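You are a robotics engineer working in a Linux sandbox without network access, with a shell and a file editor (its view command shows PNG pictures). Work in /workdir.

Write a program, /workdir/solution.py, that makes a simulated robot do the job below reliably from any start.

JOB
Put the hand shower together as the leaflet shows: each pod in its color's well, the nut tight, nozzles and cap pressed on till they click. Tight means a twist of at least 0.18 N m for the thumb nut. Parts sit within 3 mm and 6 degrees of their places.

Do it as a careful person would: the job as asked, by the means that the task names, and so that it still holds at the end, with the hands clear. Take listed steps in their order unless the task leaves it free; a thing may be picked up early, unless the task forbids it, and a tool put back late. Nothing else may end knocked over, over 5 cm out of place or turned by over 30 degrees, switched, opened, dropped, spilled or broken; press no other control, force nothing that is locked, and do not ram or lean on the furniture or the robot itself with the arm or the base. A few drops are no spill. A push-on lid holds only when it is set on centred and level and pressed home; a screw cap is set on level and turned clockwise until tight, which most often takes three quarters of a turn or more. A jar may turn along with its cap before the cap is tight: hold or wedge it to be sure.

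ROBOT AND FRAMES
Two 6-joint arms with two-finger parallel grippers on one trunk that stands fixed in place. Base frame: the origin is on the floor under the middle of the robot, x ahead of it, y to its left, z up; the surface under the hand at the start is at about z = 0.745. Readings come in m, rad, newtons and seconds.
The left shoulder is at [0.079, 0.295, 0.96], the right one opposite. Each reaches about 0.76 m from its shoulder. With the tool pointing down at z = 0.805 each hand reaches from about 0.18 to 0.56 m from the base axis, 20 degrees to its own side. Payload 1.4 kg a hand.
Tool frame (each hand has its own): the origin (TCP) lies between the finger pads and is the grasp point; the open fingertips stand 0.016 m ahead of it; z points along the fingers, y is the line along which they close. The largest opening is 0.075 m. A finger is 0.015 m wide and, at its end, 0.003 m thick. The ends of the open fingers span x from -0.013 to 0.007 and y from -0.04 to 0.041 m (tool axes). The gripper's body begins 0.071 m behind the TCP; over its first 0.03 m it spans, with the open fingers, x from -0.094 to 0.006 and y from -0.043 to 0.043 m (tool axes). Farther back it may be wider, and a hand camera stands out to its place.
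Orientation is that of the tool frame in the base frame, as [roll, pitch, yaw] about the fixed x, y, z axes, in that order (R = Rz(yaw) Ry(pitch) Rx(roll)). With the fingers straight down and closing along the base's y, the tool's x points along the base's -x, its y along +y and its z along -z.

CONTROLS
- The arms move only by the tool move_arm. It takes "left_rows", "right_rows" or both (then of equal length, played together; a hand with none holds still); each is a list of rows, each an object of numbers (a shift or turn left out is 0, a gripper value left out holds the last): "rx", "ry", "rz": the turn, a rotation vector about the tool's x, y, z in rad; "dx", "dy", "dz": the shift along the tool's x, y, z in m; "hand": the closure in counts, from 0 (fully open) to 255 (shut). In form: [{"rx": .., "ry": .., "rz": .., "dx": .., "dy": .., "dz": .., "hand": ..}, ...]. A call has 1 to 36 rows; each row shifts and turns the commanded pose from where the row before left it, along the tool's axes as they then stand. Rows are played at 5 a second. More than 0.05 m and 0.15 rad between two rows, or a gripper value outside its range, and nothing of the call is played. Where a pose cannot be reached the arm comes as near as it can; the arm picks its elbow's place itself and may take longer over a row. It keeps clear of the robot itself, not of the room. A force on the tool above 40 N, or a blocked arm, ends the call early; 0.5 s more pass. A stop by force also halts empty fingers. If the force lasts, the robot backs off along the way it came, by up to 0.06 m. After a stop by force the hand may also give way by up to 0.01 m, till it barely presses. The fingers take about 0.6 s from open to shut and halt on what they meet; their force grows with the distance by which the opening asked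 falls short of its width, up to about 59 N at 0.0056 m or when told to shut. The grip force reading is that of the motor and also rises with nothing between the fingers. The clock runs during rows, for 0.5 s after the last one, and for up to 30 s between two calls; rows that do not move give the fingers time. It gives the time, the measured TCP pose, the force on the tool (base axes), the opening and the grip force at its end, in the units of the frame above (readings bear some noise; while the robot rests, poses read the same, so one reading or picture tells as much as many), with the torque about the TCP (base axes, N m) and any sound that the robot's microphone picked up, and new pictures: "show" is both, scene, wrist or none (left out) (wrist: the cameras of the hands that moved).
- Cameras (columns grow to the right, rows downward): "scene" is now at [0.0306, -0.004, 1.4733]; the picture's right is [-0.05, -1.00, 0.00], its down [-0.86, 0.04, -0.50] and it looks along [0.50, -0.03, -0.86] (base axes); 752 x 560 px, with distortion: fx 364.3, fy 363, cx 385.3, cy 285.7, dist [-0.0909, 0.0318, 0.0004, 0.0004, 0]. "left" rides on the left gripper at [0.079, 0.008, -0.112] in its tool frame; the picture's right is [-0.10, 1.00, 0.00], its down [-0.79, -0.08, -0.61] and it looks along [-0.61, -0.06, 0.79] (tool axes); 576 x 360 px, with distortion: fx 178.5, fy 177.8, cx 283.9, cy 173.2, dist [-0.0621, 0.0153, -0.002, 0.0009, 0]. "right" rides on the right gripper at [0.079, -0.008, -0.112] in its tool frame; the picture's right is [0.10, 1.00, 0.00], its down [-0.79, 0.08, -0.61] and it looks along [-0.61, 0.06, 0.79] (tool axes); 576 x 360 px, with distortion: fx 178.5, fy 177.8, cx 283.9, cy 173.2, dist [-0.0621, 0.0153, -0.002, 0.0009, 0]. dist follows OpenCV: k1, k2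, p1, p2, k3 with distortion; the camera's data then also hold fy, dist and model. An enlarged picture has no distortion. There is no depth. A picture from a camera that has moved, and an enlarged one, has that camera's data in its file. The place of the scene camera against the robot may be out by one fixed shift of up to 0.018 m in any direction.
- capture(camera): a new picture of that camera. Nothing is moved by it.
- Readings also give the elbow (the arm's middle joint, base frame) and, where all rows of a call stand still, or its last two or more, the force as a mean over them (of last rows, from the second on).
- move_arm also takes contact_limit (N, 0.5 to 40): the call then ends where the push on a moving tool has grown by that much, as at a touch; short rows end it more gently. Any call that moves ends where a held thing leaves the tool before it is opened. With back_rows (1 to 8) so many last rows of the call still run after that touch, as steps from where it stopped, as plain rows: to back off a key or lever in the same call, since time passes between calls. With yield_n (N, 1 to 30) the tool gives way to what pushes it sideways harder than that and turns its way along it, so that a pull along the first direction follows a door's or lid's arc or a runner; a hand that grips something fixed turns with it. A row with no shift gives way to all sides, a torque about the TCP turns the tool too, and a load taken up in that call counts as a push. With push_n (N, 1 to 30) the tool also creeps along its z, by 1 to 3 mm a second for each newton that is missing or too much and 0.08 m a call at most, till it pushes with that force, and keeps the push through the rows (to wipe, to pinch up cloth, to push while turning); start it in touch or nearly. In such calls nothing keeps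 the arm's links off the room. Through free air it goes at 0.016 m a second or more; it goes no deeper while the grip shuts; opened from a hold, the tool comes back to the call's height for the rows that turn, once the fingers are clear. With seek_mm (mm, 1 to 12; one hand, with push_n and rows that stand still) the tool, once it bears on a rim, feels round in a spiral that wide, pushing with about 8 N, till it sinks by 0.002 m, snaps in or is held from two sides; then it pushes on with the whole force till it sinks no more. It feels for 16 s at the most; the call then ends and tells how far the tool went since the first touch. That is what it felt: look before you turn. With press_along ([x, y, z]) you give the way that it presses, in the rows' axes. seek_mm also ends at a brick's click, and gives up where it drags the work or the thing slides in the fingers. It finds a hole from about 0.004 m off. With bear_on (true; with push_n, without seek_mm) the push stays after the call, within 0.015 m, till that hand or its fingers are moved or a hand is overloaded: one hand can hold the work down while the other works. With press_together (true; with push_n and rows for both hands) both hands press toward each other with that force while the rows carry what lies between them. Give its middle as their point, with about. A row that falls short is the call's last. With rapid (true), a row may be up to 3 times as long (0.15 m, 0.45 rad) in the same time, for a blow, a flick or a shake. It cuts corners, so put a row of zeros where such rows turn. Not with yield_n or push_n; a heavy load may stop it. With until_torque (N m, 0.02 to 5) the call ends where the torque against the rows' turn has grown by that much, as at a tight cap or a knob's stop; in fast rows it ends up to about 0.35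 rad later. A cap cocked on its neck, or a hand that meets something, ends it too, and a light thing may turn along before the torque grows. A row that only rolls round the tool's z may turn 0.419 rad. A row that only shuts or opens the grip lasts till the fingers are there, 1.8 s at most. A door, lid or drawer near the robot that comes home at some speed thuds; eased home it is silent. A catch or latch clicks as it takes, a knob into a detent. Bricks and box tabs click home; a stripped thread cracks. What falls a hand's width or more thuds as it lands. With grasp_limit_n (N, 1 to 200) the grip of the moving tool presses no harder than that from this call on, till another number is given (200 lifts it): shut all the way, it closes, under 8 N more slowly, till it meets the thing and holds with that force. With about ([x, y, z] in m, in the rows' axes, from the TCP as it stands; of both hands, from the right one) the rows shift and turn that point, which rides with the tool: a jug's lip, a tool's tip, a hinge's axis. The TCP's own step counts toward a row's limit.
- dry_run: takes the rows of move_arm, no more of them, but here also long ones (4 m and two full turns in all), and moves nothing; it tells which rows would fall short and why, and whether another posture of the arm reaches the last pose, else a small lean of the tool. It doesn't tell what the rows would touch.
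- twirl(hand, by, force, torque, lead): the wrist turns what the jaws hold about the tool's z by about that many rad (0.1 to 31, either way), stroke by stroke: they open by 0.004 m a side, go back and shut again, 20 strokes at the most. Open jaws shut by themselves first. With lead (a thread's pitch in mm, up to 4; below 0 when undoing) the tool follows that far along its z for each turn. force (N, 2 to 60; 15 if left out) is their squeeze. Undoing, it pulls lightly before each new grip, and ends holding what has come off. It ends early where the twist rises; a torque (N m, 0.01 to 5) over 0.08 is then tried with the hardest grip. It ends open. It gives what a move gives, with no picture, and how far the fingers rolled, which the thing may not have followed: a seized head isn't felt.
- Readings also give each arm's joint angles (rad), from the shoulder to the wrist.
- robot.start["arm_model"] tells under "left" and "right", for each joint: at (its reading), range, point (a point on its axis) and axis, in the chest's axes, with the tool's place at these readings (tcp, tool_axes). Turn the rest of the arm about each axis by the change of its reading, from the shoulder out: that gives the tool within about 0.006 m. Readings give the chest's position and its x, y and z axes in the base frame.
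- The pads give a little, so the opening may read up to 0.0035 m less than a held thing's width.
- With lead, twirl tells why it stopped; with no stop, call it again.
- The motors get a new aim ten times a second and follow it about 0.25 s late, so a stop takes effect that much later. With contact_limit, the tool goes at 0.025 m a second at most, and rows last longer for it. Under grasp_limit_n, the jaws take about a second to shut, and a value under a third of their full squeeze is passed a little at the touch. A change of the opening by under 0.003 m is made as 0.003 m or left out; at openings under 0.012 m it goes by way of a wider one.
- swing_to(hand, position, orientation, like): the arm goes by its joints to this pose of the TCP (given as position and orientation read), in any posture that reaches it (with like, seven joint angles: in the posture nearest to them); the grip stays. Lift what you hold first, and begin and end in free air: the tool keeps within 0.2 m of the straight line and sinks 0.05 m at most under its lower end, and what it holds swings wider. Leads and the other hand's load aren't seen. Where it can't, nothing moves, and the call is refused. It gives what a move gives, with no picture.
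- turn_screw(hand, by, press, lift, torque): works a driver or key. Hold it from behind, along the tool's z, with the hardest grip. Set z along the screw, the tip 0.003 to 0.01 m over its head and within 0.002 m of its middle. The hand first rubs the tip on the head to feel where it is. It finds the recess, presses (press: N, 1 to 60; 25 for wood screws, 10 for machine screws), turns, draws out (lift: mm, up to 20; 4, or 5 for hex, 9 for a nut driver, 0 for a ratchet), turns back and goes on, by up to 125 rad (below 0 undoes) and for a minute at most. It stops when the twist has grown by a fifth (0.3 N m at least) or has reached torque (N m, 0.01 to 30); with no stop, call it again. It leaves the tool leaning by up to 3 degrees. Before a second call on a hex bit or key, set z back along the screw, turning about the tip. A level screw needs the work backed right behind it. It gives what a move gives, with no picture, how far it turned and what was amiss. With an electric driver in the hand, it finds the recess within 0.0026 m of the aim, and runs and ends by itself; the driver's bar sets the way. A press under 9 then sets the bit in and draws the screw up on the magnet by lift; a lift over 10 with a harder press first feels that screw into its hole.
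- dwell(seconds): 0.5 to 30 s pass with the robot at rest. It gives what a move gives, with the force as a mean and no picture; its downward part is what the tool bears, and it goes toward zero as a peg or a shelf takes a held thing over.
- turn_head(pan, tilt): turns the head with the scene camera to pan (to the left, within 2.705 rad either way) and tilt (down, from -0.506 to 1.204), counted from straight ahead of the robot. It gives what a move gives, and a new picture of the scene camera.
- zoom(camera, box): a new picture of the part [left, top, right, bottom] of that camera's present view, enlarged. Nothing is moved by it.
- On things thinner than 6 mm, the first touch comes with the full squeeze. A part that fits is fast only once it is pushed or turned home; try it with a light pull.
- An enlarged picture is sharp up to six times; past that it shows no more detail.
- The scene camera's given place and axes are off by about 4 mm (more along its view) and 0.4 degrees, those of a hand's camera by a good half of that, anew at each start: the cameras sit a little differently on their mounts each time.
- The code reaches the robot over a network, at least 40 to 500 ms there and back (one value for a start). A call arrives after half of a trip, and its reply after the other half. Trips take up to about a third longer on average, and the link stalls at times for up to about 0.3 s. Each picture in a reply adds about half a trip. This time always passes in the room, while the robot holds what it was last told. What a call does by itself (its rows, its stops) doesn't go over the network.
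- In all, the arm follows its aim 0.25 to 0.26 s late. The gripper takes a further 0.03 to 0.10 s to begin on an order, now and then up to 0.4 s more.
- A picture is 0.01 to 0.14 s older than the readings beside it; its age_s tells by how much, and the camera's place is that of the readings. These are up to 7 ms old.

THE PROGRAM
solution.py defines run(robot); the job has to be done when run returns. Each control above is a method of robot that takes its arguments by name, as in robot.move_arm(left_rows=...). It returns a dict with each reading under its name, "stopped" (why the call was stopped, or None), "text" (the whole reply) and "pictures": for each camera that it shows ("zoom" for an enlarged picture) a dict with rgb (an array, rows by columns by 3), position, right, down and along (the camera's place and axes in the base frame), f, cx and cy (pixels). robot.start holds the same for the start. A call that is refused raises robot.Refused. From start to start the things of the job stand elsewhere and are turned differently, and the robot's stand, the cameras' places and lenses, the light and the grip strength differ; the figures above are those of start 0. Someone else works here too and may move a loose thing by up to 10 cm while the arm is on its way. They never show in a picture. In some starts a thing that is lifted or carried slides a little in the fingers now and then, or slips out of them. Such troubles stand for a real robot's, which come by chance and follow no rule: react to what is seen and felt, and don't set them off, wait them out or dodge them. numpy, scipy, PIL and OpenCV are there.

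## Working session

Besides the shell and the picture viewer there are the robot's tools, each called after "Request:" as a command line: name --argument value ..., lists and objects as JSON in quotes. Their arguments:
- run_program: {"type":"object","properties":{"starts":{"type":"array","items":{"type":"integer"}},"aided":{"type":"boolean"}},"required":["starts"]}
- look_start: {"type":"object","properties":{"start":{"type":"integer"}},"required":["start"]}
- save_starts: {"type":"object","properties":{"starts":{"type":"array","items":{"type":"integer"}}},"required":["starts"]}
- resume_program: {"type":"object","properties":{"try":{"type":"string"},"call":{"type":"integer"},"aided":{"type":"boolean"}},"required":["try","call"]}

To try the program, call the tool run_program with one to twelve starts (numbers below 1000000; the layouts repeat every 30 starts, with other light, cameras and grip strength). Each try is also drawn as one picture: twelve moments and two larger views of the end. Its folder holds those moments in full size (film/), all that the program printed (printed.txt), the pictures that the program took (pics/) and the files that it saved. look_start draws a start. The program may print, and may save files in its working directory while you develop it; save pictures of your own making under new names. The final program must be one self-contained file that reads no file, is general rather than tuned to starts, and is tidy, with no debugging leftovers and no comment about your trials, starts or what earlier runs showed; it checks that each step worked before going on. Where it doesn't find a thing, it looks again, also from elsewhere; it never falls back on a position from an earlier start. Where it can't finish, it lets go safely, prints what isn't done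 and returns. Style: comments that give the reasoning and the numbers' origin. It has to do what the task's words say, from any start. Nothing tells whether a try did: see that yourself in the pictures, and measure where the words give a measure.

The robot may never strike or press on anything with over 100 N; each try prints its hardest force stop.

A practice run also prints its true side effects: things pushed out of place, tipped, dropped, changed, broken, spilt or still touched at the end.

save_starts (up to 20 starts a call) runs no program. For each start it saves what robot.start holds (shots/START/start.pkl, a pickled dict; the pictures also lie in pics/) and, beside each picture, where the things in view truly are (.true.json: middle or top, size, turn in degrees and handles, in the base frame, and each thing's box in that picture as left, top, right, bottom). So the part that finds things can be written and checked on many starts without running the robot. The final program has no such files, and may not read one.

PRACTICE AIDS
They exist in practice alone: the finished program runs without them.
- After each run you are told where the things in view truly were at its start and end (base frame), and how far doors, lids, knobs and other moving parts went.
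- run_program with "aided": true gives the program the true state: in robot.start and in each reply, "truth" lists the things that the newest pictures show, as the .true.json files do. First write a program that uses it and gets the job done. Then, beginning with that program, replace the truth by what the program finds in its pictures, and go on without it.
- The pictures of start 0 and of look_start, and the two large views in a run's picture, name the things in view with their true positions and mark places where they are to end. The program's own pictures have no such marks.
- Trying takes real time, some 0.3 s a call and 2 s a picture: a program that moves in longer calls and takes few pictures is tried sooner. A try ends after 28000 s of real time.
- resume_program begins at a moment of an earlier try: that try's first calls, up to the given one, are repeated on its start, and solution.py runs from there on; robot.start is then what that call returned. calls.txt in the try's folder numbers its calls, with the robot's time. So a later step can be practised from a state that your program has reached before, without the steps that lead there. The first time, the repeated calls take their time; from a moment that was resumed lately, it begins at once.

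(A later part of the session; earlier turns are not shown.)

```bash
cd /workdir && cat parts/80_job.py parts/90_steps.py
```

```text
# ---------------------------------------------------------------- looking round and moving parts

class Handler:
    """Finds, takes and sets down parts; one hand works at a time while the other waits aside."""

    def __init__(self, robot):
        self.robot = robot
        self.hands = [Hand(robot, side) for side in ('left', 'right')]
        self.table = Table()
        self.planner = Planner(self.table, self.hands)
        self.out = list(self.hands)      # hands that are over the table
        self.todo = list(ORDER)
        self.seats = []
        self.well_colours = None
        self.handled = set()             # the kinds that have been in the fingers
        self.missing = []                # those of them that have since gone from the table

    def travel(self, hand, goal):
        """Take a hand to a true pose, over everything, once the other one is out of the way."""
        self.park(but=hand)
        if not self.out:
            hand.anchor()
        self.out = [hand]
        hand.follow(self.planner.route(hand, goal))

    def park(self, but=None):
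        """Take hands aside, out of each other's way and of the scene camera's view."""
        for hand in [hand for hand in self.out if hand is not but]:
            outward = np.sign(hand.hub[1])
            rest = frame((*hand.hub + (0.07, outward * 0.2), TABLE + 0.235),
                         turn(UP * outward * 50 * DEG) @ DOWN)
            hand.follow(self.planner.route(hand, rest))
            self.out.remove(hand)

    def overview(self, camera, lens, **options):
        """The table from a camera's present place, from tiles that are enlarged three times."""
        area = np.linspace(Overview.NEAR_RIGHT, Overview.FAR_LEFT, 5).T
        marks = [(x, y, TABLE) for x, y in itertools.product(*area)]
        pixels = lens.project(apply(inverse(lens.pose), marks)).clip(0, lens.size)
        size = lens.size / 3
        corners = [np.linspace(low, high - step, int(np.ceil((high - low) / step - 1e-6)))
                   for low, high, step in zip(pixels.min(0), pixels.max(0), size)]
        boxes = [np.r_[corner, corner + size].tolist() for corner in itertools.product(*corners)]
        return Overview([self.robot.zoom(camera=camera, box=box)['pictures']['zoom'] for box in boxes],
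                        **options)

    def survey(self):
        """Look the table over for the body and all parts, and note which have gone missing."""
        table, most = self.table, 0
        self.park()
        # At this tilt the head sees all that the arms reach; a pan shifts its viewpoint a little.
        for pan in (0.0, 0.35, -0.35):
            lens = Lens(self.robot.turn_head(pan=pan, tilt=0.95)['pictures']['scene'])
            view = self.overview('scene', lens)
            found = view.find(self.todo, assembled(self.seats), table.vacant)
            bodies = [part for part in found if part.kind is SHOWER]
            # A part that has fallen on the body can hide it; a hand's camera will tell if it is there.
            count = len(found) if bodies else 0.5 * bool(self.handled)
            if count > most:
                most, table.body = count, bodies[0] if bodies else table.body
                table.loose = [part for part in found if norm(part.xy - table.body.xy) > 55 * MM]
                table.bare, (table.inland, table.others) = view.bare, view.ground([table.body, *table.loose])
                if not self.handled:
                    self.well_colours = view.well_colours(table.body)
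            if most > len(self.todo):
                break
        if not most:
            raise Trouble('the body is not to be seen')
        present = [part.kind for part in table.loose if all(norm(part.xy - xy) > 0.02 for xy in table.vacant)]
        self.missing = [kind for kind in self.handled if present.count(kind) < self.todo.count(kind)]

    def scout(self, kind):
        """Find a part with the hands' cameras, which see behind the things that hide it from the head."""
        table = self.table
        for hand, aside in itertools.product(self.hands, (0.06, 0.3)):
            self.travel(hand, frame((0.36, np.sign(hand.hub[1]) * aside, TABLE + 0.2), DOWN))
            lens = Lens(self.robot.capture(camera=hand.side)['pictures'][hand.side])
            view = self.overview(hand.side, lens, correction=hand.true @ hand.mount @ inverse(lens.pose),
                                 bare=table.bare)
            for part in view.find(self.todo, table.body.shape, table.vacant):
                if part.kind is kind and norm(part.xy - table.body.xy) > 0.06:
                    part.doubt = 12 * MM
                    table.loose.append(part)
                    return part
        raise Trouble(f'the {kind.name} is not to be seen')

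    def sight(self, hand, part, doubt, any_way_up=False):
        """Measure a part on the table with a hand's camera; gives the picture."""
        part.doubt = max(part.doubt, doubt)
        margin = 3 * np.sqrt(part.doubt ** 2 + hand.doubt[0, 0]) + 8 * MM
        picture = hand.look(around(part.pose, part.kind, margin))
        # Small parts on the table may lie any way up, and some differ in their colour alone.
        unsure = any_way_up and part.kind.rests and part.perch is None
        news = unsure and hand.recognise(picture, part)
        if not hand.measure(picture, part, unsure, None if part.perch is None else self.table.body):
            self.table.vacant.append(part.xy)
            raise Trouble(f'the {part.kind.name} is not where it was')
        if news:
            raise Tipped(f'the {part.kind.name} lies {part.tilt} degrees from upright')
        return picture

    def check_hold(self, hand, picture=None):
        """Measure how the held part sits in the fingers; it must not have swivelled much."""
        kind, before = hand.held.kind, hand.grip
        if not hand.spans(kind):
            raise Trouble(f'the {kind.name} is not in the fingers')
        scenery = self.table.body if picture else None
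        found = picture and hand.feel(picture, 0.7 * MM, scenery)
        found = found or hand.feel(hand.look(around(hand.carried, kind, 9 * MM)), 2.5 * MM, scenery)
        if not found or lean(inverse(before) @ hand.grip) > 8 * DEG:
            raise Trouble(f'the {kind.name} has shifted in the fingers')

    def approach(self, hand, part, pose):
        """Bring the open fingers above a pose at a part, and measure the part."""
        self.travel(hand, backed(pose, self.planner.approach(part.kind)))
        if not hand.calibrated:
            hand.calibrate()
        hand.open(part.kind.width * MM + 2 * self.planner.GAPE)
        self.sight(hand, part, 5 * MM, any_way_up=True)

    def take(self, hand, part, way):
        """Centre the open fingers round a part by sight, grip it, lift it and check the hold."""
        kind, planner = part.kind, self.planner
        planner.tried.append(planner.grasp(part, *way))
        self.approach(hand, part, planner.tried[-1])
        goal, misses = planner.grasp(part, *way), []
        for back in (planner.approach(kind) - 8 * MM, *[12 * MM] * 5):
            hand.descend(backed(goal, back), goal, misses)
            self.sight(hand, part, 2.5 * MM)
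            goal = planner.grasp(part, *way)
            miss = inverse(hand.true) @ goal
            across, along = miss[:2, 3], miss[2, 3]
            # The wrist alone can make up for 6 mm; beyond that the hand comes down anew.
            if norm(across) < 6 * MM and abs(along) < 2 * MM and lean(miss) < 1.5 * DEG:
                if norm(across) > 1.5 * MM:
                    hand.inch(hand.true[:2, :2] @ across, Hand.TIP)
                # The pads overlap a nozzle's band by only 7 mm.
                if abs(goal[2, 3] - hand.true[2, 3]) < 2 * MM:
                    break
        hand.shut()
        hand.held, hand.grip = part, inverse(hand.true) @ part.pose
        hand.grip[1, 3] = -way[2] * kind.offset * MM
        self.handled.add(kind)
        hand.lift(45 * MM if part.perch is None else (ROD_TOP + 5) * MM)
        self.check_hold(hand)

    def over(self, hand, target):
        """Carry the held part to above a target; gives the yaw that it is to have there."""
        for spare in (1, 0.1):
            cost, yaw = self.planner.setting(hand, hand.held, hand.grip, target, spare)
            if np.isfinite(cost):
                self.travel(hand, target.tool(hand.held, hand.grip, yaw, target.over))
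                return yaw
        raise Trouble(f'the {hand.held.kind.name} cannot be set down as it is held')

    def let_go(self, hand):
        """Open the fingers just clear of the part; the pads spring back by 2 mm."""
        hand.relax()
        hand.open(hand.width + 2 * self.planner.RELEASE + 2 * MM)
        hand.held = None

    def put(self, hand, target):
        """Set the held part down on the table."""
        part = hand.held
        yaw = self.over(hand, target)
        hand.feel(hand.look(around(hand.carried, part.kind, 9 * MM)), 1.5 * MM)
        hand.move(target.tool(part, hand.grip, yaw, 8 * MM), step=10 * MM, settle=False)
        # The height is known to a few millimetres; the soft arm takes up the rest with a few newtons.
        hand.move(target.tool(part, hand.grip, yaw, -5 * MM), step=3 * MM, settle=False, rest=1)
        height = hand.carried[2, 3] - TABLE - part.kind.resting(target.tilt * DEG)[2, 3]
        if height > 8 * MM and hand.force[2] > 8:
            raise Trouble(f'something is under the {part.kind.name}')
        part.xy, part.perch = apply(hand.carried, part.kind.waist)[:2], None
        part.tilt = min((0, *part.kind.rests), key=lambda rest: abs(rest - target.tilt))
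        part.yaw = bearing(hand.carried[:2, 2 if part.tilt % 180 else 0])
        self.let_go(hand)
        hand.lift(self.planner.approach(part.kind))
        self.sight(hand, part, 4 * MM, any_way_up=True)

    def free_spots(self, part, hands, keep_off=(), tilt=0):
        """Targets on free table where one of these hands, upright, can take a part; best first."""
        table = self.table
        spots = np.mgrid[0.2:0.56:0.015, -0.5:0.5:0.015].reshape(2, -1).T
        tubes = np.vstack([table.tubes(without=(part,)), *keep_off])
        gap = np.linalg.norm(spots[:, None] - tubes[:, :2], axis=2) - tubes[:, 3]
        # Beside a tall thing the hand's wider upper part needs room, too.
        gap = (gap - 25 * MM * (tubes[:, 4] > TABLE + 0.05)).min(1)
        gap = np.minimum(gap, table.margin(spots) + 10 * MM) - part.kind.radius * MM
        # Upright grips are easiest 0.36 m from the hub; the fingers need 18 mm round a part.
        away = np.min([np.abs(np.linalg.norm(spots - hand.hub, axis=1) - 0.36) for hand in hands], axis=0)
        cost = (np.maximum(0, 0.045 - gap) * 10 + np.maximum(0, away - 0.07) * 5
                + np.linalg.norm(spots - part.xy, axis=1))
        cost[gap < 18 * MM] = np.inf
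        for _ in range(12):
            if np.isfinite(cost.min()):
                spot = spots[cost.argmin()]
                yaws = self.planner.handy(part.kind, spot, tilt)
                if len(yaws):
                    yield Target(spot, yaws, max(tilt, part.tilt - self.planner.SWING))
                cost[np.linalg.norm(spots - spot, axis=1) < 0.04] = np.inf

    def shift(self, part, targets):
        """Move a part to the first of these targets that a hand can take it to; tells if one could."""
        for spare, target in ((spare, target) for target in targets for spare in (1, 0.3)):
            choice = self.planner.transfer(part, target, spare=spare)
            if choice:
                self.take(choice[0], part, choice[1])
                self.put(choice[0], target)
                return True
        return False

    def drag(self, part):
        """Draw a part that no grip reaches nearer, with the shut fingers hooked over it."""
        planner, length = self.planner, 75 * MM
        for hand in sorted(self.hands, key=lambda hand: norm(part.xy - hand.hub)):
            way = part.perch is None and planner.dragging(hand, part, length)
            if way:
                break
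        else:
            raise Trouble(f'there is no way to move the {part.kind.name}')
        self.approach(hand, part, planner.hook(part, *way))
        hand.open(0)
        misses = []
        for _ in range(6):
            hover = shifted(planner.hook(part, *way), np.r_[-hand.drift(Hand.TIP), 1] * 12 * MM)
            hand.descend(backed(hover, 10 * MM), hover, misses)
            self.sight(hand, part, 2.5 * MM)
            miss = planner.hook(part, *way)[:3, 3] - hand.true[:3, 3]
            if norm(miss[:2] + miss[2] * hand.drift(Hand.TIP)) < 2.5 * MM:
                break
        for _ in range(3):
            # At this reach the shoulder sticks so hard that one dip may fall short.
            gap = hand.true[2, 3] - planner.hook(part, *way)[2, 3]
            if gap > 2 * MM:
                hand.dip(gap + 1 * MM, Hand.TIP)
        pull = np.r_[-length * ray(way[0]), 0]
        # A light push keeps the fingers on the part without adding much to the table's friction.
        hand.move(shifted(hand.true, pull), step=5 * MM, settle=False, push=1.5)
        part.xy = part.xy + pull[:2]
        hand.relax()
        hand.lift(35 * MM)
        self.sight(hand, part, 8 * MM, any_way_up=True)

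    def ferry(self, part, hands, keep_off=()):
        """Bring a part to stand upright on a free spot within easy reach of one of these hands."""
        for _ in range(5):
            # A part that is let go within 20 degrees of a way to rest rocks into it by itself.
            # Where no hand can tip it up, it is laid down more handily.
            tilts = [tilt for tilt in (0, *part.kind.rests)
                     if 0 <= part.tilt - tilt < self.planner.SWING + 20]
            if not any(self.shift(part, self.free_spots(part, hands, keep_off, tilt)) for tilt in tilts):
                self.drag(part)
            elif not part.tilt:
                return
        raise Trouble(f'the {part.kind.name} cannot be gripped')

    def withdraw(self):
        """After trouble: get the hands clear, and put back what one of them still holds."""
        for hand in self.out:
            part = hand.held
            if not part or hand.width < 4 * MM:
                self.let_go(hand)
            low = apply(hand.true, hand.skin(hand.width))[:, 2].min() - TABLE
            if low < 0.1:
                # Higher than the finished shower, whatever the hand was in or beside.
                hand.lift(0.105 - low)
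            if hand.held:
                yaws = np.array([part.yaw]) if part.kind is SHOWER else ROUND
                spots = [part.xy] * (part.perch is None) + [target.xy for target in self.free_spots(part, [hand])]
                for tilt, spot in itertools.product((0, *part.kind.rests), spots):
                    target = Target(spot, yaws, tilt)
                    if np.isfinite(self.planner.setting(hand, part, hand.grip, target, 0.1)[0]):
< truncated lines 275-413 >
...   return choice[0], seat
            self.ferry(parts[0], [fitter])
        raise Trouble(f'no hand can take the {kind.name} to the body')

    def peek(self, hand, seat):
        """The face plate hides the body from the camera, so it is held aside for the look."""
        def above(aside=0):
            pose = seat.pose(self.table.body, self.target(seat).over)
            return shifted(pose, aside) @ inverse(hand.grip)

        away = bearing(-hand.true[:2, 0])
        asides = [55 * MM * np.r_[ray(away + angle * DEG), 0]
                  for angle in (0, 45, -45, 90, -90, 135, -135)]
        aside = asides[np.argmax(hand.can_reach([above(1.2 * aside) for aside in asides]))]
        # The hand arrives in the direction in which it will return, so that the backlash stays put.
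        hand.move(above(), above(1.2 * aside), above(aside), step=12 * MM)
        self.sight(hand, self.table.body, 5 * MM)
        hand.move(above(), step=12 * MM)

    def gauge(self, hand, seat):
        """See the held part and the body in one picture: the way to its seat, and its height."""
        body, kind = self.table.body, seat.kind
        picture = hand.look(np.vstack([around(hand.carried, kind, 5 * MM),
                                       around(seat.pose(body), kind, 12 * MM)]))
        self.check_hold(hand, picture)
        if kind is not FRONT and not hand.measure(picture, body):
            self.sight(hand, body, 6 * MM)
        return seat.pose(body)[:2, 3] - hand.carried[:2, 3], hand.carried[2, 3] - TABLE

    def align(self, hand, seat, level):
        """Hold the part just above `level`, so that a dip takes it into its seat; gives its height."""
        foot = hand.grip[:3, 3]

        def hover(rise=0.0):
            # A move ends within 2 mm of its height as a rule, but now and then 7 mm lower.
            there = seat.pose(self.table.body, level + 8 * MM + rise)
            return shifted(there, (*-8 * MM * hand.drift(foot), 0)) @ inverse(hand.grip)

        misses, shortfalls, far_off = [], [], True
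        hand.descend(hover(8 * MM), hover(), misses)
        for attempts_left in range(6, -1, -1):
            miss, height = self.gauge(hand, seat)
            miss -= (height - level) * hand.drift(foot)
            if not far_off:
                shortfalls.append(miss)
            askew = turn_vector(hover()[:3, :3] @ hand.true[:3, :3].T)
            askew[2] *= bool(seat.kind.symmetry)
            far_off = norm(miss) > 5 * MM or not 0 < height - level < 13 * MM or norm(askew) > 2 * DEG
            # The parts have about a millimetre of play in their seats.
            if not attempts_left or not far_off and norm(miss) < 0.9 * MM:
                return height
            if far_off:
                hand.descend(hover(12 * MM), hover(), misses)
            else:
                hand.inch(miss + aim_off(shortfalls), foot)

    def lower(self, hand, seat, height):
        """Lower the held part slowly along its seat's axis, toward a height above the table."""
        goal = seat.pose(self.table.body, height) @ inverse(hand.grip)
        hand.move(goal, step=3 * MM, settle=False, rest=2)

    def works_in(self, hand, seat, level):
        """Stir the part until it has sunk below `level`; tells whether it has."""
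        for effort in range(4):
            miss, height = self.gauge(hand, seat)
            if height < level or effort == 3 or norm(miss) > 6 * MM:
                return height < level
            if effort:
                hand.press(1 + 2 * effort)
            # The face plate's square hole has to meet the post's corners, too.
            wiggle = (5 + 2 * effort) * DEG if seat.kind is FRONT else 0
            hand.stir(miss, hand.grip[:3, 3], (8 + 4 * effort) * MM, wiggle)

    def slides_home(self, hand, seat):
        """Lead a loosely fitting part past its narrow places and down; tells whether it went."""
        first, *later = ((seat.height + entry) * MM for entry in seat.kind.entries)
        hand.dip(self.align(hand, seat, first) - first + 6 * MM, hand.grip[:3, 3])
        # Only the readings tell the face plate's height, and under load they are up to 3 mm low.
        sunk = 4 * MM if seat.kind is FRONT else 1.2 * MM
        if not self.works_in(hand, seat, first - sunk):
            return False
        for level in later:
            self.lower(hand, seat, level - 8 * MM)
            if not self.works_in(hand, seat, level - sunk):
                return False
        if seat.kind is THUMB:
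            seat.height += self.THREAD
        self.lower(hand, seat, (seat.height - 4) * MM)
        return self.works_in(hand, seat, (seat.height + 3) * MM)

    def clicks_home(self, hand, seat):
        """Set a nozzle or the cap on and press until it clicks; tells whether it did."""
        level = (seat.height + seat.kind.entries[0]) * MM
        hand.clicked = False
        hand.dip(self.align(hand, seat, level) - level + 5 * MM, hand.grip[:3, 3])
        miss, _ = self.gauge(hand, seat)
        for radius in (6 * MM, 10 * MM):
            if norm(miss) > 1.5 * MM:
                hand.stir(miss, hand.grip[:3, 3], radius)
                miss, _ = self.gauge(hand, seat)
        # They click at 10 to 14 N; the wrist buckles above 25 N.
        for force in (8, 14, 19, 23):
            if norm(miss) < 2.2 * MM and not hand.clicked:
                hand.press(force)
        if not hand.clicked:
            # A click between two calls can go unheard, and then lifting would take the shower along.
            miss, height = self.gauge(hand, seat)
            return hand.clicked or norm(miss) < 1.5 * MM and height < (seat.height + 1.3) * MM
        return True

    def rise_of(self, hand, seat):
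        """Look at a part that has been let go: how far it is above its seat (inf if it is not there)."""
        body = self.table.body
        rest = assembled(other for other in self.seats if other is not seat)
        body.shape = rest + seat.kind.shape.moved(*seat.xy, seat.height, seat.twist)
        try:
            offset = hand.inspect(self.sight(hand, body, 3 * MM), body, seat, rest)
            if offset is not None and seat.kind.symmetry:
                seat.twist += offset[1]
        finally:
            body.shape = assembled(self.seats)
        return np.inf if offset is None else offset[0]

    def record(self, part, seat):
        """Note that the next part is in its seat."""
        self.seats.append(seat)
        self.todo.pop(0)
        self.table.loose.remove(part)
        self.table.body.shape = assembled(self.seats)

    def retrieve(self, kind):
        """Look for a missing part in and on the body, and take it back to the table.

        It stays if it has fallen right into its seat; tells whether that is so.
        """
        table, body = self.table, self.table.body
        hand = min(self.hands, key=lambda hand: norm(body.xy - hand.hub))
        views = []
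        for roll in (-80 * DEG, 80 * DEG):
            axes = turn(UP * (bearing(body.xy - hand.hub) + roll)) @ DOWN
            self.travel(hand, hand.raised(frame((*body.xy, TABLE), axes), 0.13))
            views.append(hand.view(body))
        pose = seek(kind, body, views)
        if pose is None:
            return False
        part = Part.astray(kind, pose)
        print(f'Seen: the {kind.name} has fallen on the body.')
        # The head has taken it for something else, or for a part on the table.
        table.others = table.others[np.linalg.norm(table.others[:, :2] - part.xy, axis=1)
                                    > (kind.radius + 45) * MM]
        table.loose = [other for other in table.loose
                       if other.kind is not kind or norm(other.xy - part.xy) > 0.06] + [part]
        # Parts with a pattern are taken out in any case, to see which way up they are or to press them.
        if kind is self.todo[0] and not kind.pattern and part.tilt < 6:
            seat = self.free_seats(kind)[0]
            seat.height += self.THREAD * (kind is THUMB)
            if norm((pose - seat.pose(body))[:3, 3]) < 6 * MM and self.rise_of(hand, seat) < 2.5 * MM:
                self.record(part, seat)
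                return True
        self.ferry(part, self.hands)
        return False

    def assemble(self):
        """Fit the part that is next. If it stands proud when let go, it is gripped and fitted again."""
        kind, body = self.todo[0], self.table.body
        while self.missing:
            if self.retrieve(self.missing.pop()):
                return
        hand, seat = self.fetch(kind)
        part = hand.held
        seat.twist = self.over(hand, self.target(seat)) - body.yaw
        self.check_hold(hand)
        for _ in range(3):
            seat.height = kind.seat
            if kind is FRONT:
                self.peek(hand, seat)
            else:
                self.sight(hand, body, 5 * MM)
            if self.clicks_home(hand, seat) if kind.clicks else self.slides_home(hand, seat):
                self.let_go(hand)
                gripped_at = hand.true
                hand.lift(30 * MM)
                rise = self.rise_of(hand, seat)
                # The task allows 3 mm. What has clicked is fast, and a pull would lift the shower.
                if rise < 2.5 * MM or kind.clicks:
                    if kind.clicks:
                        print(f'The {kind.name}', 'has clicked.' if hand.clicked else 'is seen to be home.')
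                    return self.record(part, seat)
                hand.move(gripped_at)
                hand.shut()
                hand.held = part
                self.check_hold(hand)
            hand.lift((kind.seat + kind.entries[0] + 12) * MM + TABLE - hand.carried[2, 3])
        raise Trouble(f'the {kind.name} does not go home')

    # -- step 7: the nut is turned home

    def tighten(self):
        """Screw the nut down stroke by stroke, regripping it, until the twist is enough."""
        body, nut = self.table.body, self.seats[-1]
        hand = min(self.hands, key=lambda hand: norm(body.xy - hand.hub))
        outward = bearing(body.xy - hand.hub)

        def tool(axis, roll, tip):
            """The upright tool over an axis (x, y), with its fingertips at the height `tip`."""
            axes = turn(UP * (outward + roll)) @ DOWN
            return frame(np.r_[axis, TABLE + tip] - axes @ Hand.TIP, axes)

        def arc(axis, end, tips, step):
            """A path from the present roll to `end`, in rows of `step` (rad)."""
            start = wrap(bearing(-hand.true[:2, 0]) - outward)
            rows = np.linspace((start, tips[0]), (end, tips[1]), int(abs(end - start) / step) + 2)
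            return hand.reach(hand.asked([tool(axis, *row) for row in rows[1:]]))

        self.travel(hand, tool(body.xy, self.SWEEP, (nut.height + 30) * MM))
        if not hand.calibrated:
            hand.calibrate()
        hand.open((THUMB.width + 18) * MM)
        self.sight(hand, body, 5 * MM)
        # The thread runs free at least until the last three quarters of a turn.
        twists, free = self.twists, (self.THREAD - 0.75) * 2 * np.pi
        idle = []        # what the wrist's own friction adds to the twist
        for _ in range(20):
            # The fingertips stay well above the face plate's hub, which is as wide as the nut.
            tip = (nut.height + 5) * MM
            hand.follow(np.vstack([
                arc(body.xy, self.SWEEP, (tip + 4 * MM, tip + 12 * MM), 0.14),
                hand.reach(hand.asked([tool(body.xy, self.SWEEP, tip + up * MM) for up in (8, 4, 1, 0)]))]))
            rise = self.rise_of(hand, nut)
            if np.isinf(rise):
                raise Trouble('the thumb nut is not to be seen on its rod')
            nut.height += rise / MM / 2
            # The pads overlap the nut's rim by only 7 mm, and the sticking arm may stop too high.
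            short = apply(hand.true, Hand.TIP)[2] - TABLE - (nut.height + 5) * MM
            if short > 3 * MM:
                hand.dip(short - 1 * MM, Hand.TIP)
            hand.shut()
            if not hand.spans(THUMB):
                raise Trouble('the thumb nut is not in the fingers')
            # The pads have centred the hand on the nut; across them the picture tells where it is.
            *axis, tip = apply(hand.true, Hand.TIP) - UP * TABLE
            axis += hand.true[:2, 0] * (hand.true[:2, 0] @ (body.xy - axis))
            roll, strained = self.SWEEP, 0.0
            while roll > -self.SWEEP and strained < 50 * DEG and twists[-1] < self.TIGHT:
                # The twist rises over some 35 degrees, and then the body would turn along.
                rising = max(twists[-2:]) > 0.08
                step = 6 * DEG if rising else max(25 * DEG, free - self.turned)
                strained += step * rising
                end, fast = max(roll - step, -self.SWEEP), step > 25 * DEG
                try:
                    # Pushing down holds the body on the table.
                    hand.follow(arc(axis, end, (tip, tip), 0.13 if fast else 0.07), settle=False, rest=1,
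                                push=7 + 10 * strained, **{'until_torque': 0.22} if fast else {})
                    twists.append(hand.twist - np.median(idle or [0.05]))
                except Stopped:
                    end = wrap(bearing(-hand.true[:2, 0]) - outward)
                    twists.append(0.1)
                if fast and twists[-1] < 0.08:
                    idle.append(hand.twist)
                self.turned += roll - end
                nut.height = max(THUMB.seat, nut.height - (roll - end) / (2 * np.pi))
                roll = end
                say('  roll %.0f twist %.2f h %.1f turned %.2f' % (roll / DEG, twists[-1], nut.height, self.turned / 2 / np.pi), handstate(hand))  # DEV
            hand.relax()
            hand.open((THUMB.width + 18) * MM)
            # Where the body has begun to turn along, a smaller margin over 0.18 N m has to do.
            if twists[-1] >= (self.TIGHT if strained < 50 * DEG else 0.22):
                hand.lift(25 * MM)
                nut.height = THUMB.seat
                # A nut that has jammed on its way down twists as hard as a tight one.
                self.tight = self.rise_of(hand, nut) < 2.5 * MM or self.turned > free
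                break
        if not self.tight:
            raise Trouble('the thumb nut does not get tight')
        print(f'The thumb nut is tight: {twists[-1]:.2f} N m.')


def run(robot):
    """Do the job; if it cannot be finished, put down what is held and tell what is left."""
    job = Job(robot)
    try:
        job.work()
        print('The hand shower is assembled.')
    except Hopeless:
        with contextlib.suppress(Trouble, Tipped, robot.Refused):
            job.withdraw()
        with contextlib.suppress(Trouble, robot.Refused):
            job.park()
        left = [kind.name for kind in job.todo] + ['tightening the nut'] * (not job.tight)
        print('Not done:', ', '.join(left) or 'taking the hands aside')
```

```bash
cd /workdir && cat parts/35_overview.py parts/50_hand.py
```

```text
def seek(kind, body, views):
    """Search views of the body for a part that has fallen into or onto it: its pose, or None.

    Each view is a picture and the base frame's pose in that camera's frame. From one side alone a
    round end would pass for the whole part, so every guess has to hold in all of them.
    """
    # A fit finds its way from some 7 mm off at the rim. Only small parts tumble in so short a fall.
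    step = min(7 / kind.radius, 30 * DEG)
    turns = [turn(tilt * np.r_[ray(yaw), 0]) for tilt in np.arange(0, np.pi if kind.rests else 0.6, step)
             for yaw in np.linspace(0, 2 * np.pi, max(1, round(2 * np.pi * np.sin(tilt) / step)), False)]
    places, aside = [UP * kind.seat * MM + kind.waist], 18 * MM
    if kind.rests:
        places += [np.r_[36 * ray(angle), body.shape.rim()[1] + 8] * MM for angle in ROUND[::4]]
        aside = 7 * MM

    def follow(waist, views, aside):
        """Fit the part in one view after the other, from a pose that has its origin in the waist."""
        cov, qualities, coloured = np.diag([aside, aside, 10 * MM, *[step / 2] * 3]) ** 2, [], not kind.rests
        for picture, base in views:
            match = picture.fit(kind.shape, lambda x: base @ nudged(waist, x) @ frame(-kind.waist), cov,
                                starts=1)
            # The views are known to about a millimetre and a degree against each other.
            waist, cov = nudged(waist, match.x), match.cov + np.diag([1 * MM] * 3 + [1 * DEG] * 3) ** 2
            qualities.append(match.quality)
            coloured = coloured or picture.has_colour(kind, match.pose)
        return coloured * np.mean(qualities), waist

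    found = []
    for first in (views, views[::-1]):
        guesses = [follow(body.pose @ frame(place, axes), first[:1], aside)
                   for place in places for axes in turns]
        guesses.sort(key=lambda guess: -guess[0])
        found += [follow(waist, first * 2, 2 * MM) for _, waist in guesses[:len(guesses) // 6 + 1]]
    quality, waist = max(found, key=lambda guess: guess[0])
    say('seek', quality, waist[:3, 3] * 1e3, lean(waist) / DEG)  # DEV
    return waist @ frame(-kind.waist) if quality > 0.3 else None


# ---------------------------------------------------------------- finding things on the table

def disc(radius):
    return cv2.getStructuringElement(cv2.MORPH_ELLIPSE, (2 * radius + 1,) * 2)


class Overview(Picture):
    """Pictures taken from one place, redrawn as if the camera looked straight down.

    A pixel is a millimetre of the table, and level circles are round wherever they lie.
    """
    NEAR_RIGHT, FAR_LEFT = np.array([0.15, -0.7]), np.array([0.95, 0.7])     # beyond all reach
    PLACES = FAR_LEFT - np.dstack(np.mgrid[:800, :1400]) * MM                # that the pixels show

    def __init__(self, shots, correction=np.eye(4), bare=None):
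        lenses = [Lens(shot) for shot in shots]
        self.eye = (correction @ lenses[0].pose)[:3, 3]
        ground = np.insert(self.PLACES, 2, TABLE, axis=2)
        rgb = cover = 0
        for shot, lens in zip(shots, lenses):
            pixels = lens.project(apply(inverse(correction @ lens.pose), ground)).astype(np.float32)
            weight = np.minimum(pixels, lens.size - 1 - pixels).min(2, keepdims=True).clip(0, 10)
            rgb += weight * cv2.remap(shot['rgb'], pixels, None, cv2.INTER_LINEAR)
            cover += weight
        cy, cx = (self.FAR_LEFT - self.eye[:2]) / MM
        super().__init__(dict(rgb=rgb / np.maximum(cover, 1e-6), position=self.eye, cx=cx, cy=cy,
                              right=(0, -1, 0), down=(-1, 0, 0), along=(0, 0, -1),
                              f=(self.eye[2] - TABLE) / MM))
        self.bare = self.bare_table() if bare is None else bare

    def bare_table(self):
        """A mask of the smooth patches in front of the robot."""
        # Soft shadows and grain stay under 2 % from pixel to pixel.
        sharp, soft = (cv2.GaussianBlur(self.rgb, (0, 0), blur) + 20 for blur in (1.2, 3))
        rough = (np.abs(sharp / soft - 1).max(2) > 0.02).astype(np.uint8)
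        count, patch = cv2.connectedComponents(1 - cv2.dilate(rough, disc(3)))
        # A patch with 30 cm^2 or more right ahead is table; the parts' smooth tops are smaller.
        ahead = (np.abs(self.PLACES - (0.48, 0)) < (0.1, 0.3)).all(2)
        table = np.bincount(patch[ahead], minlength=count) > 3000
        table[0] = False
        return table[patch].astype(np.uint8)

    def rounds(self, shape, count):
        """The places where a shape's widest circles are likeliest to lie."""
        score = 0
        for _, _, radius, height in shape.circles[shape.circles[:, 2] > 0.9 * shape.rim()[0]]:
            # What is above the table seems larger, and farther from the spot under the camera.
            scale = 1 / (1 - height * MM / (self.eye[2] - TABLE))
            x, y = np.meshgrid(*[np.arange(-int(scale * radius) - 4, int(scale * radius) + 5)] * 2)
            band = np.exp(-((np.hypot(x, y) - scale * radius) / (1 + radius / 50)) ** 2)
            doubled = ray(2 * np.arctan2(y, x)) * band / band.sum()
            seen = sum(cv2.filter2D(self.grain[..., i], -1, doubled[i]) for i in (0, 1))
            score += cv2.warpAffine(seen, np.c_[np.eye(2) / scale, self.centre * (1 - 1 / scale)],
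                                    tuple(self.size))
        rows, columns = np.nonzero((score >= cv2.dilate(score, np.ones((13, 13)))) & (score > 0.15))
        best = np.argsort(-score[rows, columns])[:count]
        return self.PLACES[rows[best], columns[best]]

    def best_yaw(self, part):
        """The yaw at which most of the picture's edges run along a part's."""
        edges = part.shape.edges(UP)
        solids = part.shape.tubes[:, [0, 1, 5]] * MM

        def agreement(yaw):
            pose = inverse(self.pose) @ standing(part.xy, yaw)
            # The body's wells look alike in three yaws, but its handle cannot lie on bare table.
            covered = self.sample(self.bare, self.project(apply(pose, solids))) == 0
            return self.nearest_edges(*self.trace(pose, *edges), 2)[1].sum() * covered.mean()

        return max(np.arange(360 // part.kind.symmetry) * DEG, key=agreement)

    def plausible(self, part):
        """Whether a part has bare table beside it, and its kind's colour against that."""
        pose, (radius, height) = inverse(self.pose) @ standing(part.xy), part.kind.shape.rim()
        beside = self.circles(pose, radius + np.array([14, 20, 26]), height / 2)
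        bare = self.sample(self.bare, beside)[:, 0] > 0
        top = self.circles(pose, (radius / 2, radius - 3, radius - 1.5), height)
        return bare.mean() >= 0.15 and part.kind.may_look(self.tint(top) / self.tint(beside[bare]))

    def rate(self, part, doubt):
        """Fit a part: corrects its place, and gives the share of its edges that are found."""
        def pose_of(x):
            # The camera's height is not exact either: things seem nearer or farther than they are.
            farther = x[3] * (np.r_[part.xy, TABLE] - self.eye)
            return inverse(self.pose) @ shifted(part.corrected(x), farther)

        match = self.fit(part.shape, pose_of, np.diag([doubt, doubt, 4 * DEG, 0.012]) ** 2, starts=1)
        part.xy, part.yaw = part.xy + match.x[:2], part.yaw + match.x[2]
        return match.quality * self.plausible(part)

    def candidates(self, kind, shape):
        """Places at which the picture has a kind's round outline and colour, as upright parts."""
        for xy in self.rounds(shape, 8 if kind.radius > 20 else 40):
            part = Part(kind, xy, shape=shape)
            if self.plausible(part):
                if kind.symmetry:
                    part.yaw = self.best_yaw(part)
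                yield part

    def find(self, kinds, body_shape, vacant):
        """The body and parts of these kinds; of two that claim one place the better fit wins.

        A doubtful fit counts less at the `vacant` places, where a closer look has found nothing.
        """
        wanted, found = [SHOWER, *kinds], []

        def is_new(part):
            return part.kind in wanted and all(norm(part.xy - other.xy) / MM > other.kind.radius + 4
                                               for other in found)

        def accept(claims, least):
            # Large parts go first, because small circles are found on them too.
            for quality, part in sorted(claims, key=lambda claim: (claim[1].kind.radius < 20, -claim[0])):
                if quality > least and is_new(part):
                    wanted.remove(part.kind)
                    found.append(part)

        candidates = [part for kind in dict.fromkeys(wanted)
                      for part in self.candidates(kind, body_shape if kind is SHOWER else kind.shape)]
        claims = [(self.rate(part, 1.5 * MM), part) for part in candidates]
        # A true fit finds over a third of its edges. A small part has to show more of them to pass
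        # as upright at once, since its outline is much the same when it has fallen over.
        accept([claim for claim in claims if not claim[1].kind.rests], 0.36)
        accept(claims, 0.55)
        # What is still missing may have fallen over; its edges are not those of a part that is found.
        for part in found:
            self.erase(self.drawn(part.shape, inverse(self.pose) @ part.pose))
        accept([(self.rate(stance, 3 * MM) - 0.08 * sum(norm(part.xy - xy) < 0.02 for xy in vacant), stance)
                for part in candidates if is_new(part) for stance in part.stances()], 0.36)
        return found

    def ground(self, parts):
        """A map of the distance to the table's edge, and tubes for the unknown things on it."""
        bare = cv2.dilate(self.bare, disc(6))
        top = cv2.fillConvexPoly(np.zeros_like(bare), cv2.convexHull(cv2.findNonZero(bare)), 1)
        unknown = top * (1 - bare)
        for part in parts:
            for x, y, _, radius, height in part.tubes():
                skin = [(*(x, y) + (radius + 12 * MM) * ray(angle), z)
                        for angle in np.arange(12) * np.pi / 6 for z in (TABLE, height)]
                outline = self.project(apply(inverse(self.pose), skin)).astype(np.int32)
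                cv2.fillConvexPoly(unknown, cv2.convexHull(outline), 0)
        depth = cv2.distanceTransform(cv2.morphologyEx(unknown, cv2.MORPH_OPEN, disc(8)), cv2.DIST_L2, 5)
        # Their heights are not seen. They are taken to rise as steeply as the leaflet, to its height,
        # and to be a little wider than they seem, since a raised rim is seen too far away.
        cells = np.s_[::16, ::16]
        inside = depth[cells] > 3
        tops = TABLE + np.minimum(0.04 + 2.5 * depth[cells][inside] * MM, 0.27)
        others = np.c_[self.PLACES[cells][inside], np.tile((0, 16 * MM), (len(tops), 1)), tops]
        return cv2.distanceTransform(top, cv2.DIST_L2, 5) * MM, others

    def well_colours(self, body):
        """The kind of pod that belongs in each of the body's wells, by the colours of their rims."""
        poses = [inverse(self.pose) @ body.pose @ frame((*well * MM, 0)) for well in WELLS]
        seen = np.log([self.tint(self.circles(pose, (15.8, 16.4), WELL_TOP)) for pose in poses])
        # The light tints all three alike, so the right order is off by the same factor in each.
        return min(itertools.permutations(PODS),
                   key=lambda pods: np.var(seen - np.log([pod.colour for pod in pods]), axis=0).sum())




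# ---------------------------------------------------------------- a hand and its camera

def backed(poses, rise):
    """Tool poses drawn back along the fingers until they are `rise` higher."""
    along = poses[..., :3, 2]
    return shifted(poses, along * rise / along[..., 2:])


def aim_off(misses):
    """What to add to a command, given by how much each earlier try of it fell short."""
    return np.clip(sum(miss / (count + 1.5) for count, miss in enumerate(misses)), -4 * MM, 4 * MM)


class Hand(Arm):
    """An arm with its gripper and camera.

    The tool truly lies some millimetres and degrees from where it is read, and the scene camera,
    which gives the parts' places, has errors of its own. All of that is kept as the hand's error,
    and is estimated from how standing things look to the hand's camera.
    """
    TIP = np.array([1, 0, 15.5]) * MM    # between the fingertips, in the tool frame
    PADS = frame((1 * MM, 0, 10 * MM))   # where the pads bear on a part
    WIDEST = 75 * MM
    FOUND, SURE = 0.3, 0.42              # shares of a shape's edges that make a fit credible

    def __init__(self, robot, side):
        super().__init__(robot, side)
        self.lens = Lens(robot.start['pictures'][side])
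        self.mount = self.given_mount = inverse(self.pose) @ self.lens.pose
        self.calibrated = False
        self.looked_from, self.looked_under = self.q, self.force
        self.held = None
        self.grip = np.eye(4)            # pose of the held part in the tool frame
        self.forget()

    def forget(self):
        """Know no more of the errors than the task tells: up to 18 mm, and 2 to 6 degrees."""
        self.error = np.zeros(6)         # shift; turn about the arm's cross and long axes and about z
        self.doubt = np.diag([12 * MM, 12 * MM, 5 * MM, 3 * DEG, 3 * DEG, 3 * DEG]) ** 2

    def truly(self, pose, error):
        """The true pose for one that is read."""
        out = ray(bearing(pose[:2, 3] - self.chain.hub))
        spin = np.r_[error[3] * np.array([-out[1], out[0]]) + error[4] * out, error[5]]
        # The turn arises in the wrist, 0.2 m up the tool; the shift is that of an upright tool.
        return nudged(pose, np.r_[error[:3] + np.cross(spin, 0.2 * (pose[:3, 2] + UP)), spin])

    @property
    def hub(self):
        """Where the arm's first axis stands, in the frame in which the parts' places are kept."""
        return self.chain.hub + self.error[:2]

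    @property
    def true(self):
        return self.truly(self.pose, self.error)

    def asked(self, poses):
        """What the readings have to say for the tool to be truly at these poses."""
        poses = np.reshape(poses, (-1, 4, 4))
        rough = [self.truly(pose, -self.error) for pose in poses]
        return np.array([pose @ inverse(self.truly(pose, self.error)) for pose in rough]) @ poses

    @property
    def carried(self):
        """Pose of the held part."""
        return self.true @ self.grip

    def skin(self, opening):
        """Points over the hand and what it holds, in the tool frame."""
        points = Fingers(opening).skin(self.mount)
        return np.vstack([points, apply(self.grip, self.held.shape.skin())]) if self.held else points

    # -- moving

    def move(self, *goals, step=8 * MM, **options):
        """Go to true poses, one after the other, along straight lines."""
        self.follow(self.straight(self.asked(goals), step), **options)

    def can_reach(self, poses):
        return self.chain.solve(self.asked(poses))[1] > 0.03

    def raised(self, pose, rise):
        """A true pose lifted, and drawn in as far as the shorter reach up there demands."""
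        inward = np.r_[ray(bearing(self.hub - pose[:2, 3])), 0]
        poses = [shifted(pose, UP * rise + inward * pull) for pull in np.arange(0, 0.2, 0.01)]
        return poses[np.argmax(self.can_reach(poses))]

    def lift(self, rise):
        self.move(self.raised(self.true, rise), step=12 * MM)

    def descend(self, above, goal, misses):
        """Come down to a pose, aiming off by the `misses` of earlier tries, and add this one's.

        A short correction would drown in the joints' friction, so each try comes from `above`.
        """
        self.move(above, shifted(goal, aim_off(misses)), step=7 * MM)
        misses.append(goal[:3, 3] - self.true[:3, 3])

    def wrist_turn(self, shift, point, roll=0.0):
        """The turn of the wrist's joints that shifts a point of the tool along the table."""
        rates = self.rates(point)[:2]
        return np.r_[0, 0, 0, np.linalg.solve(rates[:, 3:5], shift - roll * rates[:, 5]), roll]

    def inch(self, shift, point):
        """Shift a point that rides with the tool along the table, to about half a millimetre.

        The big joints stick and then jump by millimetres, so they keep their aims and the two
        wrist joints do it alone. A dying shake leaves those in the middle of their play.
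        """
        middle = np.r_[self.aim[:3], (self.q + self.wrist_turn(shift, point) + self.PLAY.mean(0))[3:]]
        shake = np.linspace(32e-3, 7e-3, 11) * (-1) ** np.arange(11)
        self.send([*middle + np.outer(shake, (0, 0, 0, 1, 1, 0)), middle], rest=1)

    def drift(self, point):
        """How far a point of the tool moves along the table for each unit that a dip lowers it."""
        rate = self.rates(point)[:, 1]
        return rate[:2] / -rate[2]

    def dip(self, depth, point):
        """Lower a point by the shoulder alone: however it sticks, the point keeps to a known line."""
        aim = self.aim.copy()
        aim[1] = max(aim[1], self.q[1] + self.PLAY[0, 1]) + depth / -self.rates(point)[2, 1]
        self.send(np.linspace(self.aim, aim, 6)[1:], rest=2)

    def stir(self, shift, point, radius, wiggle=0.0):
        """Work a part that rests on a rim toward its hole, which seems to be `shift` away.

        The wrist's aim spirals round that place. Friction lets the part trail the aim as on a
        leash, so it is first drawn to the middle and then swept round it. Meanwhile it is rolled
        to and fro by `wiggle`.
        """
        middle = self.aim + self.wrist_turn(shift, point)
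        self.send([middle + self.wrist_turn(radius * (0.5 + row / 40) * ray(row * np.pi / 4), point,
                                            wiggle * np.sin(row * np.pi / 5))
                   for row in range(21)] + [middle], rest=1)

    def press(self, force):
        """Push straight down with `force` (N): each joint is aimed beyond where it is by its load."""
        bend = self.jacobian[2] * -force / self.STIFFNESS
        half = np.ptp(self.PLAY, axis=0) / 2
        aim = self.q + bend + self.PLAY.mean(0) + half * np.tanh(bend / half)
        self.send(np.linspace(self.aim, aim, 4)[1:], rest=2)

    def open(self, opening):
        counts = int(np.clip(round(255 * (1 - opening / self.WIDEST)), 0, 255))
        self.send([self.aim], hand=counts, grasp_limit_n=200)

    def shut(self):
        # Enough to press a nozzle home by friction, which takes 14 N.
        self.send([self.aim], hand=255, grasp_limit_n=40)

    def spans(self, kind):
        """Whether the opening is that of a kind of part; the pads give by up to 3.5 mm."""
        return abs(self.width / MM - kind.width) < 5

    # -- seeing

    def mistrust(self, aside, up, angle):
        """Widen the doubt about this hand's errors."""
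        self.doubt = self.doubt + np.diag([aside, aside, up, angle, angle, angle]) ** 2

    def look(self, points):
        """An enlarged picture round some points (base frame)."""
        # The errors change with posture and load, and a little with every move (the gears' backlash).
        moved = min(1.0, norm((self.q - self.looked_from)[1:5]))
        load = abs(self.force[2] - self.looked_under[2])
        self.mistrust((0.2 + 5 * moved) * MM, (0.3 + 3.5 * moved + 0.4 * load) * MM,
                      (0.05 + 0.7 * moved + 0.04 * load) * DEG)
        self.looked_from, self.looked_under = self.q, self.force
        box = self.lens.box(apply(inverse(self.true @ self.mount), points))
        picture = Picture(self.listen(self.robot.zoom(camera=self.side, box=box))['pictures']['zoom'])
        self.pose = picture.pose @ inverse(self.given_mount)
        return picture

    def calibrate(self):
        """Find how the camera sits on its mount from how it sees the open fingers."""
        self.open(self.WIDEST)
        outline = Fingers(self.width).outline()
        picture = self.look(apply(self.true, outline.lines.reshape(-1, 3) * MM * (1, 1.1, 1)))
        match = picture.fit(outline, lambda x: inverse(nudged(self.mount, x)),
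                            np.diag([2.5 * MM] * 3 + [0.25 * DEG] * 3) ** 2)
        if match.quality > self.FOUND:
            self.mount, self.calibrated = nudged(self.mount, match.x), True

    def screens(self, picture, with_held, scenery=None):
        """What the fingers and the held part hide: as a test for edge points and as a mask.

        The test also takes in the `scenery`, a part on the table.
        """
        solids = [(Fingers(self.width), np.eye(4))]
        if with_held and self.held:
            solids.append((self.held.shape, self.grip))

        def hidden(pose, points):
            covered = np.zeros(len(points), bool)
            for solid, place in solids:
                from_camera = inverse(place) @ self.mount
                covered |= solid.hides(from_camera[:3, 3], apply(from_camera @ pose, points))
            return covered

        columns, rows = np.meshgrid(*(np.arange(1.5, size, 4) for size in picture.size))
        rays = (np.c_[columns.ravel(), rows.ravel()] - picture.centre) / picture.focal
        mask = hidden(np.eye(4), 0.5 * np.c_[rays, np.ones(len(rays))]).reshape(rows.shape)
        mask = cv2.dilate(mask.astype(np.float32), np.ones((3, 3)))
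        if scenery:
            solids.append((scenery.shape, inverse(self.true) @ scenery.pose))
        return hidden, cv2.resize(mask, tuple(picture.size))

    def match(self, picture, part, screens):
        """Fit a part on the table; the unknowns are its place and yaw, and this hand's errors."""
        cov = np.zeros((9, 9))
        cov[:3, :3] = np.diag([part.doubt, part.doubt, (6 if part.tilt else 3) * DEG]) ** 2
        cov[3:, 3:] = self.doubt

        def pose_of(x):
            return inverse(self.truly(self.pose, self.error + x[3:]) @ self.mount) @ part.corrected(x)

        # Work on the body can turn it by several degrees, which the coarse search does not cover.
        hops = np.outer((-10, -5, 5, 10), np.eye(9)[2]) * DEG if part.kind.symmetry else ()
        return picture.fit(part.shape, pose_of, cov, *screens, hops=hops)

    def measure(self, picture, part, by_colour=False, scenery=None):
        """Correct a part's place and this hand's errors from a picture; tells if it was found."""
        match = self.match(picture, part, self.screens(picture, with_held=True, scenery=scenery))
        if match.quality < self.FOUND or by_colour and not picture.has_colour(part.kind, match.pose):
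            return False
        part.xy, part.yaw, part.doubt = part.xy + match.x[:2], part.yaw + match.x[2], 1.5 * MM
        self.error, self.doubt = self.error + match.x[3:], match.cov[3:, 3:]
        return True

    def recognise(self, picture, part):
        """Find which way up a small part lies; tells whether that is news."""
        kind, screens = part.kind, self.screens(picture, with_held=False)
        match, stance = self.match(picture, part, screens), part
        if match.quality < 0.7:
            rival, other = max(((self.match(picture, other, screens), other) for other in part.stances()),
                               key=lambda found: found[0].quality)
            if rival.quality > max(self.SURE, match.quality + 0.1):
                match, stance = rival, other
        tilt, yaw = stance.tilt, stance.yaw
        eye = inverse(match.pose)[:3, 3]
        end, height = ('top', kind.shape.rim()[1]) if eye[2] > 0 else ('foot', 0)
        if kind.pattern and match.quality > self.SURE and abs(eye[2] - height * MM) > 0.25 * norm(eye):
            # Three quarters or more on a patterned end; a third or so on a plain one.
            if (picture.busyness(match.pose, height, *kind.pattern[1:]) > 0.55) != (end == kind.pattern[0]):
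                tilt, yaw = tilt if tilt % 180 else 180 - tilt, yaw + np.pi
        news = tilt != part.tilt or tilt % 180 and abs(wrap(yaw - part.yaw)) > 20 * DEG
        part.tilt, part.yaw = tilt, yaw if tilt % 180 else part.yaw
        return bool(news)

    def view(self, body):
        """A picture in which only the edges of what is no part of the body count, and its base frame."""
        self.open(self.WIDEST)
        body.doubt = 5 * MM
        picture = self.look(around(body.pose, SHOWER, 30 * MM))
        # What lies on the body may hide too much of it; then the readings alone have to do.
        self.measure(picture, body)
        base = inverse(self.true @ self.mount)
        picture.erase(self.screens(picture, with_held=False)[1])
        picture.erase(picture.drawn(body.shape, base @ body.pose))
        return picture, base

    def feel(self, picture, doubt, scenery=None):
        """Fit the held part: corrects how it sits in the fingers. Tells if it was found."""
        screens = self.screens(picture, with_held=False, scenery=scenery)

        def search(doubt, swivel=0.0):
            # The pads centre the part and square it; it can slide and swivel between them.
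            def grip(x):
                return nudged(self.PADS, x + (0, 0, 0, 0, swivel, 0)) @ inverse(self.PADS) @ self.grip

            cov = np.diag([doubt, 0.3 * doubt, doubt, 3 * doubt, 20 * doubt, 10 * doubt]) ** 2
            match = picture.fit(self.held.shape, lambda x: inverse(self.mount) @ grip(x), cov, *screens)
            return match.quality, grip(match.x)

        quality, grip = search(doubt)
        if quality < self.SURE:
            wide = max((search(4 * MM, swivel * DEG) for swivel in range(-60, 61, 12)),
                       key=lambda found: found[0])
            if wide[0] > max(self.SURE, quality + 0.1):
                quality, grip = wide
        if quality > self.FOUND:
            self.grip = grip
        return quality > self.FOUND

    def inspect(self, picture, body, seat, rest):
        """Fit a part in its seat among the `rest`: its rise and turn there, or None if it is not seen."""
        to_camera = inverse(self.true @ self.mount)
        scenery = Part(SHOWER, body.xy, body.yaw, shape=rest)
        screens = self.screens(picture, with_held=False, scenery=scenery)
        match = picture.fit(seat.kind.shape,
                            lambda x: to_camera @ nudged(seat.pose(body), np.r_[x[:3], 0, 0, x[3]]),
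                            np.diag([0.4 * MM, 0.4 * MM, 3 * MM, 3 * DEG]) ** 2, *screens)
        return match.x[2:] if match.quality > self.FOUND else None
```

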